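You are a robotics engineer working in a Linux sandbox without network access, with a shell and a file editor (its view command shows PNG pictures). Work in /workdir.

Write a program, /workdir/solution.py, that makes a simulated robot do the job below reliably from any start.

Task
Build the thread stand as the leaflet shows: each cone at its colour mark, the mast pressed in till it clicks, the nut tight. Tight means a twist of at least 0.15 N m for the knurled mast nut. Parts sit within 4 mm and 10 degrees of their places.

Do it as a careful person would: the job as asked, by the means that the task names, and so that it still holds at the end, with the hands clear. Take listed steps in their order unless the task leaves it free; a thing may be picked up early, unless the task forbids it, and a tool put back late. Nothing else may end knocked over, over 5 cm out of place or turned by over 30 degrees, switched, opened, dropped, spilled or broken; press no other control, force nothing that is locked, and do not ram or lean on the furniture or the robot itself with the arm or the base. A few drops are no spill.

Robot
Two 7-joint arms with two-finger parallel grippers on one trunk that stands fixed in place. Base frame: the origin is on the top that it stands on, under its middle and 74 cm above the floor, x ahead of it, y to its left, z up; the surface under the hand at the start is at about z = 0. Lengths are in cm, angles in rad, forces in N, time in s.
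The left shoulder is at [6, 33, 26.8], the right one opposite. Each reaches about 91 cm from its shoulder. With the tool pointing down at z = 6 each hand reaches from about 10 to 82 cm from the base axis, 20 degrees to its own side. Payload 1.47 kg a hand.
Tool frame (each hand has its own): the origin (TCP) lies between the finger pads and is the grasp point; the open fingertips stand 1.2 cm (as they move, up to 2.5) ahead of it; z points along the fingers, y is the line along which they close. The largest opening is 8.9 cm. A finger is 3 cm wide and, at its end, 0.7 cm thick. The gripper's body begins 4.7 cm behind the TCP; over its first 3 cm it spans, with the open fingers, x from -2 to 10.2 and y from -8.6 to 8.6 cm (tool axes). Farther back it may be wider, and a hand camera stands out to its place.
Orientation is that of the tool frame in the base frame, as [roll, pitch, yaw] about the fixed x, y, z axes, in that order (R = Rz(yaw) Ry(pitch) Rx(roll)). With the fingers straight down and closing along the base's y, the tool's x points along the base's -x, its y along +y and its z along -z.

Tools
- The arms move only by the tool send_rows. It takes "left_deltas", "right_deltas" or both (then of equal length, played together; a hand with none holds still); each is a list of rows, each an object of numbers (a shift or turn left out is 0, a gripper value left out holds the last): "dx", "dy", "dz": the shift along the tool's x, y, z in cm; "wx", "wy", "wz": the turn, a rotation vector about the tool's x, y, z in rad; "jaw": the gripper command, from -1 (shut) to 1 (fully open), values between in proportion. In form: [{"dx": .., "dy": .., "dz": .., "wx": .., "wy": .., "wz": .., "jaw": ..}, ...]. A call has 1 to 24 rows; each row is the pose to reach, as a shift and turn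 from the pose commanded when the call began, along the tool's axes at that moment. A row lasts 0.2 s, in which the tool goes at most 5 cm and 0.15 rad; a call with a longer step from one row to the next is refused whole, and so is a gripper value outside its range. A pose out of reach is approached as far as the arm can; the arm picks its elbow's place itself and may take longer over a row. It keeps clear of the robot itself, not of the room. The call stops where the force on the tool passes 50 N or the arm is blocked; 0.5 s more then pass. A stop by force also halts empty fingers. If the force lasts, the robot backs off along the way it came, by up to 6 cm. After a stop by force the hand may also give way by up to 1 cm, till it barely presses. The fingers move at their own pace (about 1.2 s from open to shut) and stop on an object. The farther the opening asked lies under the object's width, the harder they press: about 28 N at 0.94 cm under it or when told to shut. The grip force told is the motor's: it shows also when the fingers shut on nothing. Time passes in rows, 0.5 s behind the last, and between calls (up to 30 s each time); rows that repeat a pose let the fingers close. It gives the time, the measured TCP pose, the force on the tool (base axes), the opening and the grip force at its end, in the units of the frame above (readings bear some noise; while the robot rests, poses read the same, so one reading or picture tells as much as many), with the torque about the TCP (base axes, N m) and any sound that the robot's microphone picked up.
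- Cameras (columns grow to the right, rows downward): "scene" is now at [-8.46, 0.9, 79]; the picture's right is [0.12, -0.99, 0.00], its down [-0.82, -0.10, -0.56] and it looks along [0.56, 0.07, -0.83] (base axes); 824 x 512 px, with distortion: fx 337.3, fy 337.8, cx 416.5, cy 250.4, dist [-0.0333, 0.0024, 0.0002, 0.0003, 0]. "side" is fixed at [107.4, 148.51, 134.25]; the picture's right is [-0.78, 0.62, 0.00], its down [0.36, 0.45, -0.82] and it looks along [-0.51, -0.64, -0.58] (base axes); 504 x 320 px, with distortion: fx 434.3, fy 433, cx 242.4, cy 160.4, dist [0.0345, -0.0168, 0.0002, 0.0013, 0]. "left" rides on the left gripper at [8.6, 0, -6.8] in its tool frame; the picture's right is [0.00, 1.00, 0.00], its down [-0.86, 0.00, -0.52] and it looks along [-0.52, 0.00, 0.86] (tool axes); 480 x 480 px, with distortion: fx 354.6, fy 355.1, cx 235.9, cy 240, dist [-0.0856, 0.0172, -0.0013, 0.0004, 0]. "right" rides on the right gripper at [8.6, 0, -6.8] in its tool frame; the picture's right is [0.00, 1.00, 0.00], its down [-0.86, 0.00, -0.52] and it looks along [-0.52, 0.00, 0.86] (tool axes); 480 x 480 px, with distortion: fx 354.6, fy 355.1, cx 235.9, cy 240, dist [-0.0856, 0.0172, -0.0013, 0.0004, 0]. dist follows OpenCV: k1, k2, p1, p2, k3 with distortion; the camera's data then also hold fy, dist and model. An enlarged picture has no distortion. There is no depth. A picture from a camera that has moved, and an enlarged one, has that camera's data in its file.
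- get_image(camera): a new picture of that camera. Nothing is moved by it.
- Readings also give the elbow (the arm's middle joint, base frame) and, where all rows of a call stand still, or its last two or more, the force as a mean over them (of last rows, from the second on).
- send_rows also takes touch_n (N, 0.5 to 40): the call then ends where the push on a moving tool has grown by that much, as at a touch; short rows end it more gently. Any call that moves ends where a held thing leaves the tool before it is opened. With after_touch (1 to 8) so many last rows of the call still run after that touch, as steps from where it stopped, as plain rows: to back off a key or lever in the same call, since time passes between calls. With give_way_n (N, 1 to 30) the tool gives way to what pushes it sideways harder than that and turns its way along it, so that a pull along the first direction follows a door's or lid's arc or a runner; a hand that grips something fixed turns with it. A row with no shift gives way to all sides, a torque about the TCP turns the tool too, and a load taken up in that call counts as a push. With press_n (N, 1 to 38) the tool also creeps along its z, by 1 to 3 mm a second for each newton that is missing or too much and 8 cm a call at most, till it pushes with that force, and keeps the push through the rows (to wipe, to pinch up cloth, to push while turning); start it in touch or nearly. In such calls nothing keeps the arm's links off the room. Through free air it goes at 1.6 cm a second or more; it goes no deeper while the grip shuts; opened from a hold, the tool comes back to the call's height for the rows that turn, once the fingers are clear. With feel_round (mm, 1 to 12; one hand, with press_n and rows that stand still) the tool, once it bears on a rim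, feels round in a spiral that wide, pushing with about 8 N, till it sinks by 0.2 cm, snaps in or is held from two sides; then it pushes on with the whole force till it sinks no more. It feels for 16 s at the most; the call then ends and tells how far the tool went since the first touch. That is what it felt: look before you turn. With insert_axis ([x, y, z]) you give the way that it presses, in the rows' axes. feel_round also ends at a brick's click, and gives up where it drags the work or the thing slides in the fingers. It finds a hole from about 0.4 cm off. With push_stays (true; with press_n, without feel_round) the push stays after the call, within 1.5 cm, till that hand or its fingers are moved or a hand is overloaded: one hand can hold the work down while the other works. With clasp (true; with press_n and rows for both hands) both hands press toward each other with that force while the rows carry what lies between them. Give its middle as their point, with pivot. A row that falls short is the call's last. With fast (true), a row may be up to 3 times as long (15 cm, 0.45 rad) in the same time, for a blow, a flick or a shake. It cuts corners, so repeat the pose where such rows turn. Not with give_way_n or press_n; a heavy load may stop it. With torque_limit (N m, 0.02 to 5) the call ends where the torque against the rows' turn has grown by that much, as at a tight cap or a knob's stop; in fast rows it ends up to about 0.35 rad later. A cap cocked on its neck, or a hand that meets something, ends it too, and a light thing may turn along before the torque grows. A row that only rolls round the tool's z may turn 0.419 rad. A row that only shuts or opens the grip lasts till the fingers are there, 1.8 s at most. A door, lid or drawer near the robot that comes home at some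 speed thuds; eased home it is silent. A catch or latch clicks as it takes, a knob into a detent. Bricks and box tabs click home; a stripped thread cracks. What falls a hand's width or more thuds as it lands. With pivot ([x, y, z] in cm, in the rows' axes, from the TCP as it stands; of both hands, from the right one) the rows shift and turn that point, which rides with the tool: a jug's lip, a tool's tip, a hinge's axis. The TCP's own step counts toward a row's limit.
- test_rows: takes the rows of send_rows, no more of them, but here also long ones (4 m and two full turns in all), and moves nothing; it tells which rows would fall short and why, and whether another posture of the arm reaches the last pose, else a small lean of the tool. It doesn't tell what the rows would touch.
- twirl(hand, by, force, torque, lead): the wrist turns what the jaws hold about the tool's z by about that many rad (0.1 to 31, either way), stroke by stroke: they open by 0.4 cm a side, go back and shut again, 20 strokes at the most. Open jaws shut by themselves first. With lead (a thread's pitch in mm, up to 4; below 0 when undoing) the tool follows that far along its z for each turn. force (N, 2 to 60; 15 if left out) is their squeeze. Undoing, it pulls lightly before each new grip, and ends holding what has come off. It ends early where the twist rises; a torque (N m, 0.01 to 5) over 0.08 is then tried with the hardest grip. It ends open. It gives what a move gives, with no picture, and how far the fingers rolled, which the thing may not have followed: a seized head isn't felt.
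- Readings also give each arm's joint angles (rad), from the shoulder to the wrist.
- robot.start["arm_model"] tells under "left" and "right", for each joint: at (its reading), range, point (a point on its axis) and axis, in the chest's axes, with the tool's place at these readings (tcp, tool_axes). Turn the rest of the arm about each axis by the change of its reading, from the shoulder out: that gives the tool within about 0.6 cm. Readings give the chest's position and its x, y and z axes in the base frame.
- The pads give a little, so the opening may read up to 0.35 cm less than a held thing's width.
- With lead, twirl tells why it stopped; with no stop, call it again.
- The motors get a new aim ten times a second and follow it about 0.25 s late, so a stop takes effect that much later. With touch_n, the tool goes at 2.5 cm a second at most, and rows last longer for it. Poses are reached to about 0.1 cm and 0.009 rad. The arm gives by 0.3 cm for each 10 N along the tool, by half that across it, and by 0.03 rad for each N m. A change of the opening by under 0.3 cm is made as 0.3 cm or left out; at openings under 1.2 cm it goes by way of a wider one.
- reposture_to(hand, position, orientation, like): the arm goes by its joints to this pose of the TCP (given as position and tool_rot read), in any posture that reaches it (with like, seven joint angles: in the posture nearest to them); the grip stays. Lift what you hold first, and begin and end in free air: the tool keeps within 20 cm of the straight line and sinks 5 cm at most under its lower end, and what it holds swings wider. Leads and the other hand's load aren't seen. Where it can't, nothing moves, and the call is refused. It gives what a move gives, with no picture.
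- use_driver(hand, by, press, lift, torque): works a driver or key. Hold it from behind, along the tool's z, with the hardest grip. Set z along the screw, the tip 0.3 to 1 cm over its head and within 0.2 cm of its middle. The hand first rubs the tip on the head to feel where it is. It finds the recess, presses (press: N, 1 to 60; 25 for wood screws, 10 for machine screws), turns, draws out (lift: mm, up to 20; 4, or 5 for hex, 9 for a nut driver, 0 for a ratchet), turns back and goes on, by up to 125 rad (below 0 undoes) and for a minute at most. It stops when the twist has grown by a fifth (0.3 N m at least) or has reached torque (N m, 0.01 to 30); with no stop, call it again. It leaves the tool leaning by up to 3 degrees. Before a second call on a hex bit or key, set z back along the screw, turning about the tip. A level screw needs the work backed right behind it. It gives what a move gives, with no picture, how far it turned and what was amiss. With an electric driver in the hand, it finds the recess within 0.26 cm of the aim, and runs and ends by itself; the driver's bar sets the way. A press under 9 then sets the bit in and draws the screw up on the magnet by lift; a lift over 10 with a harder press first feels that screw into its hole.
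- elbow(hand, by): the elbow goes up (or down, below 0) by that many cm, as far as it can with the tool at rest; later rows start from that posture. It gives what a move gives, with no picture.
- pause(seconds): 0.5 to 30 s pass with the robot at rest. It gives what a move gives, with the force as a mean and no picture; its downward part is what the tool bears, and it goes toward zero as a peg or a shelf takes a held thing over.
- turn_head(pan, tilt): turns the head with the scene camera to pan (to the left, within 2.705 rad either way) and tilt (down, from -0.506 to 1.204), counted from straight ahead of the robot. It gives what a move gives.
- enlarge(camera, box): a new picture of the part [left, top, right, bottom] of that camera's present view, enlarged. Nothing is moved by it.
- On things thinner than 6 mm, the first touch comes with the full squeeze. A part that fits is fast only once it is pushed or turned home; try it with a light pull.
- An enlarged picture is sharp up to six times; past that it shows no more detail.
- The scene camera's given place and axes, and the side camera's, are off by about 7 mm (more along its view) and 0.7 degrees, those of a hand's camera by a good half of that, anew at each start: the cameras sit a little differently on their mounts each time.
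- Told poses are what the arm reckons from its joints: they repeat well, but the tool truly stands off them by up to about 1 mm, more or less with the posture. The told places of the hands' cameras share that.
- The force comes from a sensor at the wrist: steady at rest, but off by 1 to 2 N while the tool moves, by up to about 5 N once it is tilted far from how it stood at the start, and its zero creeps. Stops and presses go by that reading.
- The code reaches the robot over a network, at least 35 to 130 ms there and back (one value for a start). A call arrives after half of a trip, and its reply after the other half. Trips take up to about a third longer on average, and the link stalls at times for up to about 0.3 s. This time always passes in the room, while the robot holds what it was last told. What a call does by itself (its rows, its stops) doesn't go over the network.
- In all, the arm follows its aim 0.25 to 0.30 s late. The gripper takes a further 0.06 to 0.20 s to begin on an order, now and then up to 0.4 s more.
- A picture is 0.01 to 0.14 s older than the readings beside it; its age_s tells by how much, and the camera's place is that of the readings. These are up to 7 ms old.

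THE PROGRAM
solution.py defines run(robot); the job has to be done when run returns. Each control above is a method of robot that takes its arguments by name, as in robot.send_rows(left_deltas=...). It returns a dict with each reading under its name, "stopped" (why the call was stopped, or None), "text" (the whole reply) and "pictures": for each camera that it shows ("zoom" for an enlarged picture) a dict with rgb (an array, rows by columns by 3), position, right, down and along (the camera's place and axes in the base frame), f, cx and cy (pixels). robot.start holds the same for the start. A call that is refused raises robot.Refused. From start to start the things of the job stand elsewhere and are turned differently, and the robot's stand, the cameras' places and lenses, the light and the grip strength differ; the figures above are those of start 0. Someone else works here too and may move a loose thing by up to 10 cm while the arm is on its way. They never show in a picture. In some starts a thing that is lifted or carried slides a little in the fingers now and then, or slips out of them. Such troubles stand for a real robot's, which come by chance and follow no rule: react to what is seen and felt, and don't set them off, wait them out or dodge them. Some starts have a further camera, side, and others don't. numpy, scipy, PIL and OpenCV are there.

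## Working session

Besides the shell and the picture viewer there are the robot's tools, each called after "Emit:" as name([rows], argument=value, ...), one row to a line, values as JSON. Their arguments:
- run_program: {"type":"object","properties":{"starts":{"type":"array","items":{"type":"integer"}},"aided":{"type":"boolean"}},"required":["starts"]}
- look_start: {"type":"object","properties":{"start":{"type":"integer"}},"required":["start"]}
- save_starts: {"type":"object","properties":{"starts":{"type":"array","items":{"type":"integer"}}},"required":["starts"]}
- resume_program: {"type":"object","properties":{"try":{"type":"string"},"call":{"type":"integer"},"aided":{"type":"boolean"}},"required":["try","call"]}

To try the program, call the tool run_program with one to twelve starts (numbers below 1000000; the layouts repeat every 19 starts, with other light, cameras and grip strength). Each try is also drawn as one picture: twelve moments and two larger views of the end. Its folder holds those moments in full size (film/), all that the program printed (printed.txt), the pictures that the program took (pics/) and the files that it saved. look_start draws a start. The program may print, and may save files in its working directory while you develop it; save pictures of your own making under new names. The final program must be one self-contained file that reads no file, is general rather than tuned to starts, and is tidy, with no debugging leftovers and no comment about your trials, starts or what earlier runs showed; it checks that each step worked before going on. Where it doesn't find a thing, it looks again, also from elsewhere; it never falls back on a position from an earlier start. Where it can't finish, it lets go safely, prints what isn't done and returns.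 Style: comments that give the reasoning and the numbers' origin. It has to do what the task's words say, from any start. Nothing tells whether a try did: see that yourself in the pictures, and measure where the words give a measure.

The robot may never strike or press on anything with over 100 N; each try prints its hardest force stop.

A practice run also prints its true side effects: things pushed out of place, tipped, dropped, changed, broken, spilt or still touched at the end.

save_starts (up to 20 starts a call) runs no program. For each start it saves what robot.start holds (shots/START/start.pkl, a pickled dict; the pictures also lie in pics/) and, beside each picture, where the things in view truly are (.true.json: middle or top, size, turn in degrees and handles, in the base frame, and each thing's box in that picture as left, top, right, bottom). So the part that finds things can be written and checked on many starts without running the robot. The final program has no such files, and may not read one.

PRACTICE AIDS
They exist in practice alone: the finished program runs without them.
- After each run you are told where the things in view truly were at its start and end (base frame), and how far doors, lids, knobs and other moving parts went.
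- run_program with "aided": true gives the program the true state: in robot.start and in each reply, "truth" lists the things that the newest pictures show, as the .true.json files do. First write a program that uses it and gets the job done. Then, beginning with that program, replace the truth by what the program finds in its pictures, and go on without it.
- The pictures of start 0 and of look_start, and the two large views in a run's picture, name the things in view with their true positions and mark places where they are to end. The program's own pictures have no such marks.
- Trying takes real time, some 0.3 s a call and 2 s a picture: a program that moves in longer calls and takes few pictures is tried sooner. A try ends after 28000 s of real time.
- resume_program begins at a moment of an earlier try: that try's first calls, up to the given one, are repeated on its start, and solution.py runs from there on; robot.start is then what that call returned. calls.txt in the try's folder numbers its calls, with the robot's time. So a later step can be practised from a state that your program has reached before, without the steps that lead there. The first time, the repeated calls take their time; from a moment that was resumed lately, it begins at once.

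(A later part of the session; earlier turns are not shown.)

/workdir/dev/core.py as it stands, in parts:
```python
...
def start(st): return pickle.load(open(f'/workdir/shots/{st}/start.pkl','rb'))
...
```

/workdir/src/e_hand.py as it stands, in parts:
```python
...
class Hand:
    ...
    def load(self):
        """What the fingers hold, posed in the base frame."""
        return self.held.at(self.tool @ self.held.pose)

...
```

```bash
cd /workdir; cat dev/build.py dev/x_common.py dev/x_survey.py dev/core.py dev/t_find.py dev/t_plan2.py dev/bundle.py dev/mont.py
```

```text
import glob,sys
# usage: build.py [dev/experiment.py ...]  -> solution.py
parts=[open(f).read() for f in sorted(glob.glob('/workdir/src/*.py'))]+['\n\n'+open(f).read() for f in sys.argv[1:]]
open('/workdir/solution.py','w').write(''.join(parts))
compile(''.join(parts),'solution.py','exec')
print(sum(p.count('\n') for p in parts),'lines')
import pickle, time
np.set_printoptions(precision=2,suppress=True,linewidth=170)
LOG=[]
def record(rig):
    plain=rig.view
    def view(camera,picture,mount):
        v=plain(camera,picture,mount)
        p=dict(picture); p['rgb']=cv2.imencode('.png',np.asarray(p['rgb'],np.uint8))[1]
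        LOG.append(dict(camera=camera,picture=p,balls=v.balls,last={k:x for k,x in rig.last.items() if k not in ('pictures','arm_model','text')},tag=getattr(rig,'tag','')))
        return v
    rig.view=view
def dump(): pickle.dump(LOG,open('views.pkl','wb'))
def find_leaflet_dev(view):
    c=[slide(Thing('leaflet', pose((27,0,.3), spin(2,yaw)@spin(2,np.pi/2)@spin(0,-0.53))),view,9) for yaw in np.arange(-.24,.241,.02)]
    t=max(c,key=lambda t:support(t,[view])[0]); return refine(t,[view],[1,1,0,0,0,.03],reaches=(.6,.4,.3))
LOGF=open('log.txt','w',buffering=1)
def run(robot):
    rig=Rig(robot); record(rig)
    plain=rig.call
    def call(name,**k):
        t=rig.last['time_s']; q0=rig.last.get(k.get('hand','')+'_joint angles'); r=plain(name,**k)
        if name=='reposture_to':
            h=k['hand']; print(file=LOGF,*('  rep',h,'dt %.1f dq %.2f qerr %.3f perr %.2f'%(r['time_s']-t,abs(np.array(q0)-k['like']).max(),abs(np.array(r[h+'_joint angles'])-k['like']).max(),np.linalg.norm(np.array(r[h+'_position'])-k['position'])),r['stopped'] or ''))
        return r
    rig.call=call
    try:
        tr=robot.start['truth']
        rig.tag='start'
        v=rig.view('scene',robot.start['pictures']['scene'],rig.scene_mount); rig.things.append(find_leaflet_dev(v))
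        rig.things.append(Thing('area',pose((50,0,0)),Shape(boxes=[Box((44,130,11),(0,0,5.5))])))
        for h in rig.hands: h.limit_shoulder()
        for h in rig.hands: h.park()
        rig.tag='scene'
        for y in (40,0,-40):
            rig.look('scene',rig.scene_mount,np.array([[x,y+dy,z] for x in (27,70) for dy in (-28,28) for z in (0,8)]))
        b=np.array([t for t in tr if 'base' in t['name']][0]['centre'])
        for h in rig.hands:
            key='thread cone' if h.name=='left' else 'pin'
            ys=[t['centre'][1] for t in tr if key in t['name']]
            y=np.median(ys) if ys else (38 if h.name=='left' else -30)
            rig.tag='board'; vs=[]
            for x,d in ((47,38),(42,32),(52,32)):
                h.view_from(np.array([x,y-(3 if h.name=='left' else 0),1.5]),d,vs); vs.append(h.look())
            rig.tag='cal'; vs=[]
            for d in (35,25,35,25,29):
                h.view_from(b,d,vs); vs.append(h.look(b+np.array([[x,y,0] for x in (-11,11) for y in (-11,11)])))
            h.park()
    finally:
        dump()
import glob,pickle,time,json,sys,os
for _f in sorted(glob.glob('/workdir/src/*.py')): exec(compile(open(_f).read(),_f,'exec'))
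np.set_printoptions(precision=2,suppress=True,linewidth=170)
def overlay(view,things,k=1.0,label='',dots=True):
    im=cv2.resize(view.rgb[...,::-1].astype(np.uint8),None,fx=k,fy=k,interpolation=cv2.INTER_CUBIC if k>1 else cv2.INTER_AREA)
    for t in things:
        e=view.edges(t,[o for o in things if o is not t and np.linalg.norm(o.middle-t.middle)<15])
        for p in (view.project(apply(t.pose,e[:,:3]))+.5)*k-.5: cv2.circle(im,tuple((p*16).round().astype(int)),10,(255,255,0),-1,cv2.LINE_AA,4)
    cv2.putText(im,str(label),(3,16),0,0.55,(0,0,255),2); return im
def sheet(ims,cols,name='/workdir/tmp/m.jpg'):
    h=max(i.shape[0] for i in ims); w=max(i.shape[1] for i in ims); rows=-(-len(ims)//cols); out=np.zeros((rows*h,cols*w,3),np.uint8)
    for n,i in enumerate(ims): out[n//cols*h:n//cols*h+i.shape[0],n%cols*w:n%cols*w+i.shape[1]]=i
    cv2.imwrite(name,out,[1,90])
def start(st): return pickle.load(open(f'/workdir/shots/{st}/start.pkl','rb'))
def truth(st): return json.load(open(f'/workdir/shots/{st%19}/pics/000_scene.true.json'))['things']
class FakeRobot:
    """kinematic stand-in for planning tests"""
    class Refused(Exception): pass
    def __init__(s,st): s.start=start(st); s.state=dict(s.start); s.n=0
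    def reposture_to(s,hand,position,orientation,like):
        s.n+=1; s.state=dict(s.state); s.state.update({hand+'_position':position,hand+'_tool_rot':orientation,hand+'_joint angles':like,'stopped':None}); return s.state
    def pause(s,seconds): return s.state
def find_leaflet_dev(view):
    c=[slide(Thing('leaflet', pose((27,0,.3), spin(2,yaw)@spin(2,np.pi/2)@spin(0,-0.53))),view,9) for yaw in np.arange(-.24,.241,.02)]
    t=max(c,key=lambda t:support(t,[view])[0]); return refine(t,[view],[1,1,0,0,0,.03],reaches=(.6,.4,.3))
def rundir(run,st): return f'/workdir/runs/{run:03d}_start{st}'
def load_views(run,st):
    log=pickle.load(open(rundir(run,st)+'/views.pkl','rb')); mounts={c:np.zeros(6) for c in ('scene','left','right')}; out=[]
    for e in log:
        p=dict(e['picture']); p['rgb']=cv2.imdecode(p['rgb'],1)
        v=View(p,mounts[e['camera']],[],e['balls']); v.camera,v.tag,v.last=e['camera'],e['tag'],e['last']; out.append(v)
    return out,mounts
def tool_of(v,name=None):
    n=name or v.camera; return pose(v.last[n+'_position'],Rotation.from_euler('xyz',v.last[n+'_tool_rot']).as_matrix())
def survey_run(st): return 7 if st in (0,9) else 8 if st<=10 else 9
NOM=pose((8.65,0,-6.73),spin(1,-np.arcsin(.5164))@spin(2,np.pi/2))
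def survey(st):
    V,M=load_views(survey_run(st),st)
    for v in V:
        if v.camera!='scene': v.told[:3,3]=tool_of(v)[:3,3]+v.told[:3,:3]@NOM[:3,:3].T@NOM[:3,3]
    return V,M
def crop(view,things,centre,half,size=400,label='',dots=True):
    c=view.project(np.array(centre,float)); h=half*view.scale(np.array(centre,float)); k=size/(2*h)
    A=np.array([[k,0,size/2-k*c[0]],[0,k,size/2-k*c[1]]]); im=cv2.warpAffine(view.rgb[...,::-1].astype(np.uint8),A,(size,size),flags=cv2.INTER_CUBIC)
    for t in things:
        e=view.edges(t,[o for o in things if o is not t and np.linalg.norm(o.middle-t.middle)<15])
        for p in view.project(apply(t.pose,e[:,:3]))@A[:,:2].T+A[:,2]: cv2.circle(im,tuple((p*16).round().astype(int)),12,(255,255,0),-1,cv2.LINE_AA,4)
    cv2.putText(im,str(label),(3,16),0,0.55,(0,0,255),2); return im
KIND={'thread stand base':'base','spool pin':'pin','white cone saucer':'saucer','black cone holder':'holder','red thread cone':'red','yellow thread cone':'yellow','teal thread cone':'teal'}
def calibrated(st):
    V,M=survey(st); c=pickle.load(open('/workdir/dev/cal.pkl','rb'))[st]
    for k in M: M[k][:]=c['M'][k]
    return V,[Thing(k,p) for k,p in c['things']]
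def found(st):
    V,M=survey(st); c=pickle.load(open(f'/workdir/tmp/found{st}.pkl','rb'))
    for k in M: M[k][:]=c['M'][k]
    T=[Thing(k,p) for k,p in c['things']]
    for v in V: v.blockers=[T[0]]
    return V,M,T
exec(open('/workdir/dev/core.py').read())
def compare(things,st):
    out=[]
    for o in truth(st):
        k=KIND[o['name']]; c=[t for t in things if t.kind==k]
        if not c: out.append(f'NO {k}'); continue
        t=min(c,key=lambda t:np.linalg.norm(t.middle-o['centre'])); d=np.linalg.norm(t.middle-o['centre']); tilt=np.degrees(angle_between(t.axis,UP))
        if d>0.35 or abs(tilt-o['tilt'])>6: out.append(f"{k}@{o['centre']} d={t.middle-o['centre']} tilt {tilt:.0f}/{o['tilt']}")
    return out
def do(st):
    V,M=survey(st); t0=time.time(); tm=[]
    leaf=find_leaflet(V[0])
    for v in V: v.blockers=[leaf]
    S=[v for v in V if v.tag=='scene']
    base=search('base',S,[])[0]
    bb=[]; seeming=base.pose; base=base.at(shifted(base.pose,-base.pose[2,3]*UP))
    for cam in ('left','right'):
        sg=[sight(base,v) for v in V if v.camera==cam and v.tag=='cal']
        if None in sg: print(st,cam,'unsighted',sg.count(None))
        bb.append(base.at(calibrate([x for x in sg if x],[.4,.4,.4,.008,.008,.008],[1.5,1.5,0,.002,.002,.05])@base.pose))
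    base=bb[0].at(between(bb[0].pose,bb[1].pose,.5)); B=[v for v in V if v.tag=='board']
    nb=[find_board(B[:3],1),find_board(B[3:],-1)]
    SS=[.7,.7,1,.012,.012,.012]
    calibrate([(v,base,seeming) for v in S if support(base,[v])[1]>.3],SS)
    pairs=[(base,base.pose)]+[(b,find_board(S,side).pose) for b,side in zip(nb,(1,-1))]
    calibrate([(v,t,p) for v in S for t,p in pairs if support(t,[v])[1]>.3],SS)
    tm.append(time.time()-t0); print('   d',(bb[0].middle-bb[1].middle).round(2),end=' ')
    W=S+B; known=[leaf,base]+nb
    for bd in nb: known+=furnishings(bd,W)
    for c in [t for t in known if t.kind=='cup']: known.append(refine(Thing('pin',c.pose),W,[.1,.1,0,.02,.02,0],[c]))
    for k,n in (('red',1),('yellow',1),('teal',1),('pink',1),('saucer',4),('holder',4),('guide',1),('mast',1),('nut',1)):
        f=search(k,W,known,n); known+=f; tm.append(time.time()-t0)
        if len(f)<n: print(st,'MISSING',k,n-len(f))
    sup={}
    for t in known[1:]: sup.setdefault(t.kind,[]).append(support(t,W,hiders(t,known))[0])
    nut=[t for t in known if t.kind=='nut']
    print(st,compare(known,st),'t%.0f'%tm[-1],' '.join('%s%.0f'%(k[:3],100*min(x)) for k,x in sup.items()),'nut',[(n.middle.round(1),n.axis[2].round(2)) for n in nut],flush=True)
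    if len(sys.argv)<3: print(np.diff(tm,prepend=0))
    pickle.dump(dict(M=M,things=[(t.kind,t.pose) for t in known]),open(f'/workdir/tmp/found{st}.pkl','wb'))
    return W,known
if __name__=='__main__':
    for st in map(int,sys.argv[1:]): W,known=do(st)
    if len(sys.argv)<3: sheet([overlay(v,known[1:],0.95) for v in (W[0],W[2],W[3],W[5])],2)
exec(open('/workdir/dev/core.py').read())
def scene(st):
    c=pickle.load(open(f'/workdir/tmp/found{st}.pkl','rb')); T=[Thing(k,p) for k,p in c['things']]
    if st==17: T=[t for t in T if t.kind!='nut']+[Thing('nut',pose((45.9,10.2,1.28),spin(0,np.pi/2)))]
    return [settled(t,T) if t.kind in HOLDS else t for t in T]
def seat_list(base):
    o=[]
    for kind,z in (('pin',0.6),('saucer',2.1),('holder',2.35)): o+=[(kind,(x,ROW_Y,z)) for x in STATIONS]
    o+=[(c,(x,ROW_Y,2.35)) for c,x in zip(CONE_COLOURS,STATIONS)]+[('mast',(0,ROW_Y,1)),('guide',(0,ROW_Y,17.5)),('nut',(0,ROW_Y,18.5))]
    return [Thing(k,base.pose@pose(p)) for k,p in o]
if __name__=='__main__':
  for st in map(int,sys.argv[1:]):
    rig=Rig(FakeRobot(st)); rig.things=scene(st); base=rig.things[1]; done=[]; t0=time.time(); o=[]
    for h in rig.hands: h.limit_shoulder(); h.park()
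    for seat in seat_list(base):
        seats=[(0,seat)]+([(c,seat.at(shifted(seat.pose,z*UP))) for z,c in ((.4,.15),(.8,.3),(1.3,.6))] if seat.kind in('saucer','holder') else [])
        parts=[t for t in rig.things if t.kind==seat.kind and t not in done]; part=parts[0]; t1=time.time(); s=''
        for n in range(4):
            plan=plan_part(rig,part,seats,seat.kind=='nut')
            if plan is None: s+=f' FAIL{part.middle}'; break
            lean=np.degrees(np.arccos(np.clip(-plan.pick.tool[2,2],-1,1)))
            s+=f"{'' if n==0 else '>'}{plan.hand.name[0]}{plan.cost:.1f}"+(f'/{lean:.0f}' if lean>5 else '')
            if plan.seats is seats: break
            part=rig.replace(part,plan.seats[0][1])
        if time.time()-t1>8: s+=f'({time.time()-t1:.0f}s)'
        o.append(seat.kind[:2]+':'+s); done.append(rig.replace(part,seat))
    print(st,'t%.0f'%(time.time()-t0),*o,flush=True)
# dev-only: adjust shape parameters over many sightings
exec(open('/workdir/dev/core.py').read())
def all_edges(shape,eye):
    h=shape.hides; d=shape.distance
    shape.hides=lambda p,e,m: np.zeros(len(p),bool); shape.distance=lambda p: np.ones(len(p))
    e=shape.edges(eye); del shape.hides, shape.distance
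    ok=shape.distance(e[:,:3])>-0.01; ok[ok]=~shape.hides(e[ok,:3],eye,-0.012)
    return e,ok
def bundle(make,P,blocks,rounds=3,reach=0.08,fixed=()):
    """blocks: dict(views, pose, sigma(6 pose + 6 mount), others); updates P and blocks"""
    names=[n for n in P if n not in fixed]
    for r in range(rounds):
        S=make(**P); Sd=[make(**{**P,n:P[n]+1e-4}) for n in names]; H=np.eye(len(names))/0.3**2; g=np.zeros(len(names)); keep=[]; res=[]
        for b in blocks:
            vs=b['views']; nv=len(vs); sig=np.r_[b['sigma'],np.tile(b.get('vsig',[.03,.03,.03]),nv)]+1e-9
            off=b.setdefault('off',np.zeros((nv,3))); x0=b.setdefault('x',np.zeros(6)); Js=[];Jl=[];ms=[];ws=[]
            for k,v in enumerate(vs):
                T=shifted(b['pose'],off[k]); fr=pose(apply(T,S.middle)); own=inverse(fr)@T; eye=undo(T,v.eye[:3,3])
                e,ok=all_edges(S,eye); ok[ok]=v.shows(apply(T,e[ok,:3]),b.get('others',()))
                if ok.sum()<8: continue
                at,n=v.outline(T,e[ok]); f,w=v.nearest_edges(at,n,max(2,reach*v.scale(fr[:3,3])))
                m=lambda pts,T=T,E=None:((v.project(apply(T,pts),E)-f)*n).sum(1)
                m0=m(e[ok,:3]); cols=[]
                for s in Sd:
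                    e2=all_edges(s,eye)[0]; cols.append((m(e2[ok,:3])-m0)/1e-4 if len(e2)==len(e) else 0*m0)
                Js.append(np.stack(cols,1)); L=np.zeros((len(m0),len(sig)))
                for i in range(6):
                    d=twist(1e-4*np.eye(6)[i]); L[:,i]=(m(e[ok,:3],fr@d@own)-m0)/1e-4; L[:,6+i]=(m(e[ok,:3],T,v.eye@d)-m0)/1e-4
                L[:,12+3*k:15+3*k]=L[:,:3]; Jl.append(L); ms.append(m0); ws.append(w/(0.4**2+m0**2)/8)
            if not ms: continue
            Js,Jl,m0,w=np.vstack(Js),np.vstack(Jl),np.concatenate(ms),np.concatenate(ws); res.append(np.median(abs(m0[w>0])))
            cur=np.r_[x0,vs[0].mount*(b['sigma'][6]>0),off.ravel()]
            A=Jl.T@(w[:,None]*Jl)+np.diag(1/sig**2); B=Jl.T@(w[:,None]*Js); c=Jl.T@(w*m0)+cur/sig**2; Ai=np.linalg.inv(A)
            H+=Js.T@(w[:,None]*Js)-B.T@Ai@B; g+=Js.T@(w*m0)-B.T@Ai@c; keep.append((b,Ai,B,c))
        d=-np.linalg.solve(H,g)
        for n,x in zip(names,d): P[n]+=x
        for b,Ai,B,c in keep:
            x=-Ai@(c+B@d); fr=pose(apply(b['pose'],S.middle)); b['pose']=fr@twist(x[:6])@inverse(fr)@b['pose']; b['x']+=x[:6]; b['views'][0].mount+=x[6:12]; b['off']+=x[12:].reshape(-1,3)
    print('median miss px',np.round(np.mean(res),3),' '.join(f'{n}={P[n]:.3f}({s*1000:.0f})' for n,s in zip(names,np.sqrt(np.diag(np.linalg.inv(H))))))
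import sys,glob,cv2,numpy as np,os
# usage: mont.py run cols size n1 n2 ...
run=sys.argv[1]; cols=int(sys.argv[2]); size=int(sys.argv[3])
d=glob.glob(f'/workdir/runs/{int(run):03d}_*')[0]
ims=[]
for n in sys.argv[4:]:
    f=[x for x in glob.glob(f'{d}/pics/{int(n):03d}_*.png')][0]
    im=cv2.imread(f); s=size/max(im.shape[:2]); im=cv2.resize(im,None,fx=s,fy=s,interpolation=cv2.INTER_AREA if s<1 else cv2.INTER_CUBIC)
    c=np.zeros((size,size,3),np.uint8); c[:im.shape[0],:im.shape[1]]=im[:size,:size]
    cv2.putText(c,n,(3,16),0,0.55,(0,0,255),2); ims.append(c)
while len(ims)%cols: ims.append(np.zeros_like(ims[0]))
cv2.imwrite('/workdir/tmp/m.jpg',np.vstack([np.hstack(ims[i:i+cols]) for i in range(0,len(ims),cols)]),[1,92])
```

View /workdir/start0/pics/000_scene.png

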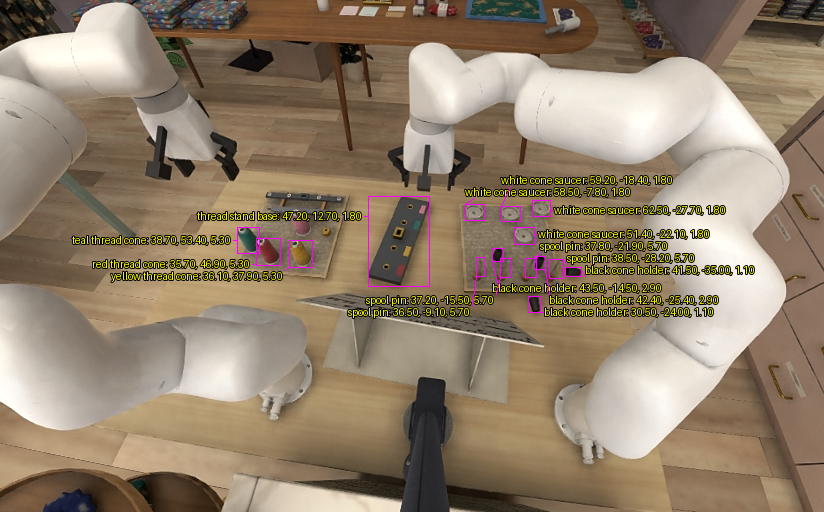

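```bash
cd /workdir; df -h . | tail -1; du -sh runs; ls runs/009_start11; head -5 runs/009_start11/calls.txt; python3 - <<'E'
import pickle
s=pickle.load(open('shots/0/start.pkl','rb'))
print([k for k in s]); print(s['arm_model']['right']['range'])
print({k:v for k,v in s['pictures']['left'].items() if k!='rgb'})
E
cat shots/0/pics/000_scene.true.json | head -c 900
```

```text
/dev/vda        252G  1.9G   80G   3% /
437M	runs
calls.txt
film
film.png
log.txt
pics
printed.txt
solution.py
views.pkl
1 3.4 s reposture_to
2 5.9 s reposture_to
3 8.3 s reposture_to
4 9.5 s pause
5 9.5 s enlarge
['stopped', 'text', 'time_s', 'left_position', 'left_tool_rot', 'left_wrist_force', 'left_torque', 'left_gripper_width', 'left_grip_force', 'left_joint angles', 'left_elbow', 'right_position', 'right_tool_rot', 'right_wrist_force', 'right_torque', 'right_gripper_width', 'right_grip_force', 'right_joint angles', 'right_elbow', 'chest position', 'chest axes', 'head pan, tilt', 'pictures', 'arm_model']
[[-3.05433, 3.05433], [-2.02458, 2.05949], [-3.05433, 3.05433], [-0.05236, 3.15905], [-3.05433, 3.05433], [-1.65806, 3.10669], [-3.05433, 3.05433]]
{'position': array([26.85, 47.89, 40.43]), 'right': array([-1.e-04,  1.e+00,  1.e-04]), 'down': array([0.8563, 0.    , 0.5164]), 'along': array([ 5.164e-01,  2.000e-04, -8.563e-01]), 'f': 354.6, 'cx': 235.9, 'cy': 240.0, 'fy': 355.1, 'dist': array([-0.0856,  0.0172, -0.0013,  0.0004,  0.    ]), 'model': 'radial', 'age_s': 0.053}
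{"time_s": 0.0, "things": [{"name": "thread stand base", "centre": [47.2, 12.7, 1.8], "size": [29.0, 9.0, 3.5], "yaw": -9.0, "tilt": 0, "foot_top_z": [0.0, 3.5], "box": [368, 196, 429, 286]}, {"name": "spool pin", "centre": [38.5, -28.2, 5.7], "size": [1.0, 1.0, 9.0], "yaw": 96.0, "tilt": 0, "foot_top_z": [1.2, 10.2], "box": [549, 259, 563, 278]}, {"name": "white cone saucer", "centre": [62.5, -27.7, 1.8], "size": [5.2, 5.2, 1.2], "yaw": 79.0, "tilt": 0, "foot_top_z": [1.2, 2.4], "box": [532, 200, 550, 216]}, {"name": "black cone holder", "centre": [43.5, -14.5, 2.9], "size": [2.4, 2.4, 3.4], "yaw": 65.0, "tilt": 0, "foot_top_z": [1.2, 4.6], "box": [492, 248, 503, 261]}, {"name": "red thread cone", "centre": [35.7, 46.9, 5.3], "size": [4.3, 4.3, 8.2], "yaw": 92.0, "tilt": 0, "foot_top_z": [1.2, 9.4], "box": [256, 238, 280, 265]}, {"name": "spool pin", "centre": [37.8, -21.9, 5.7], "size"
```

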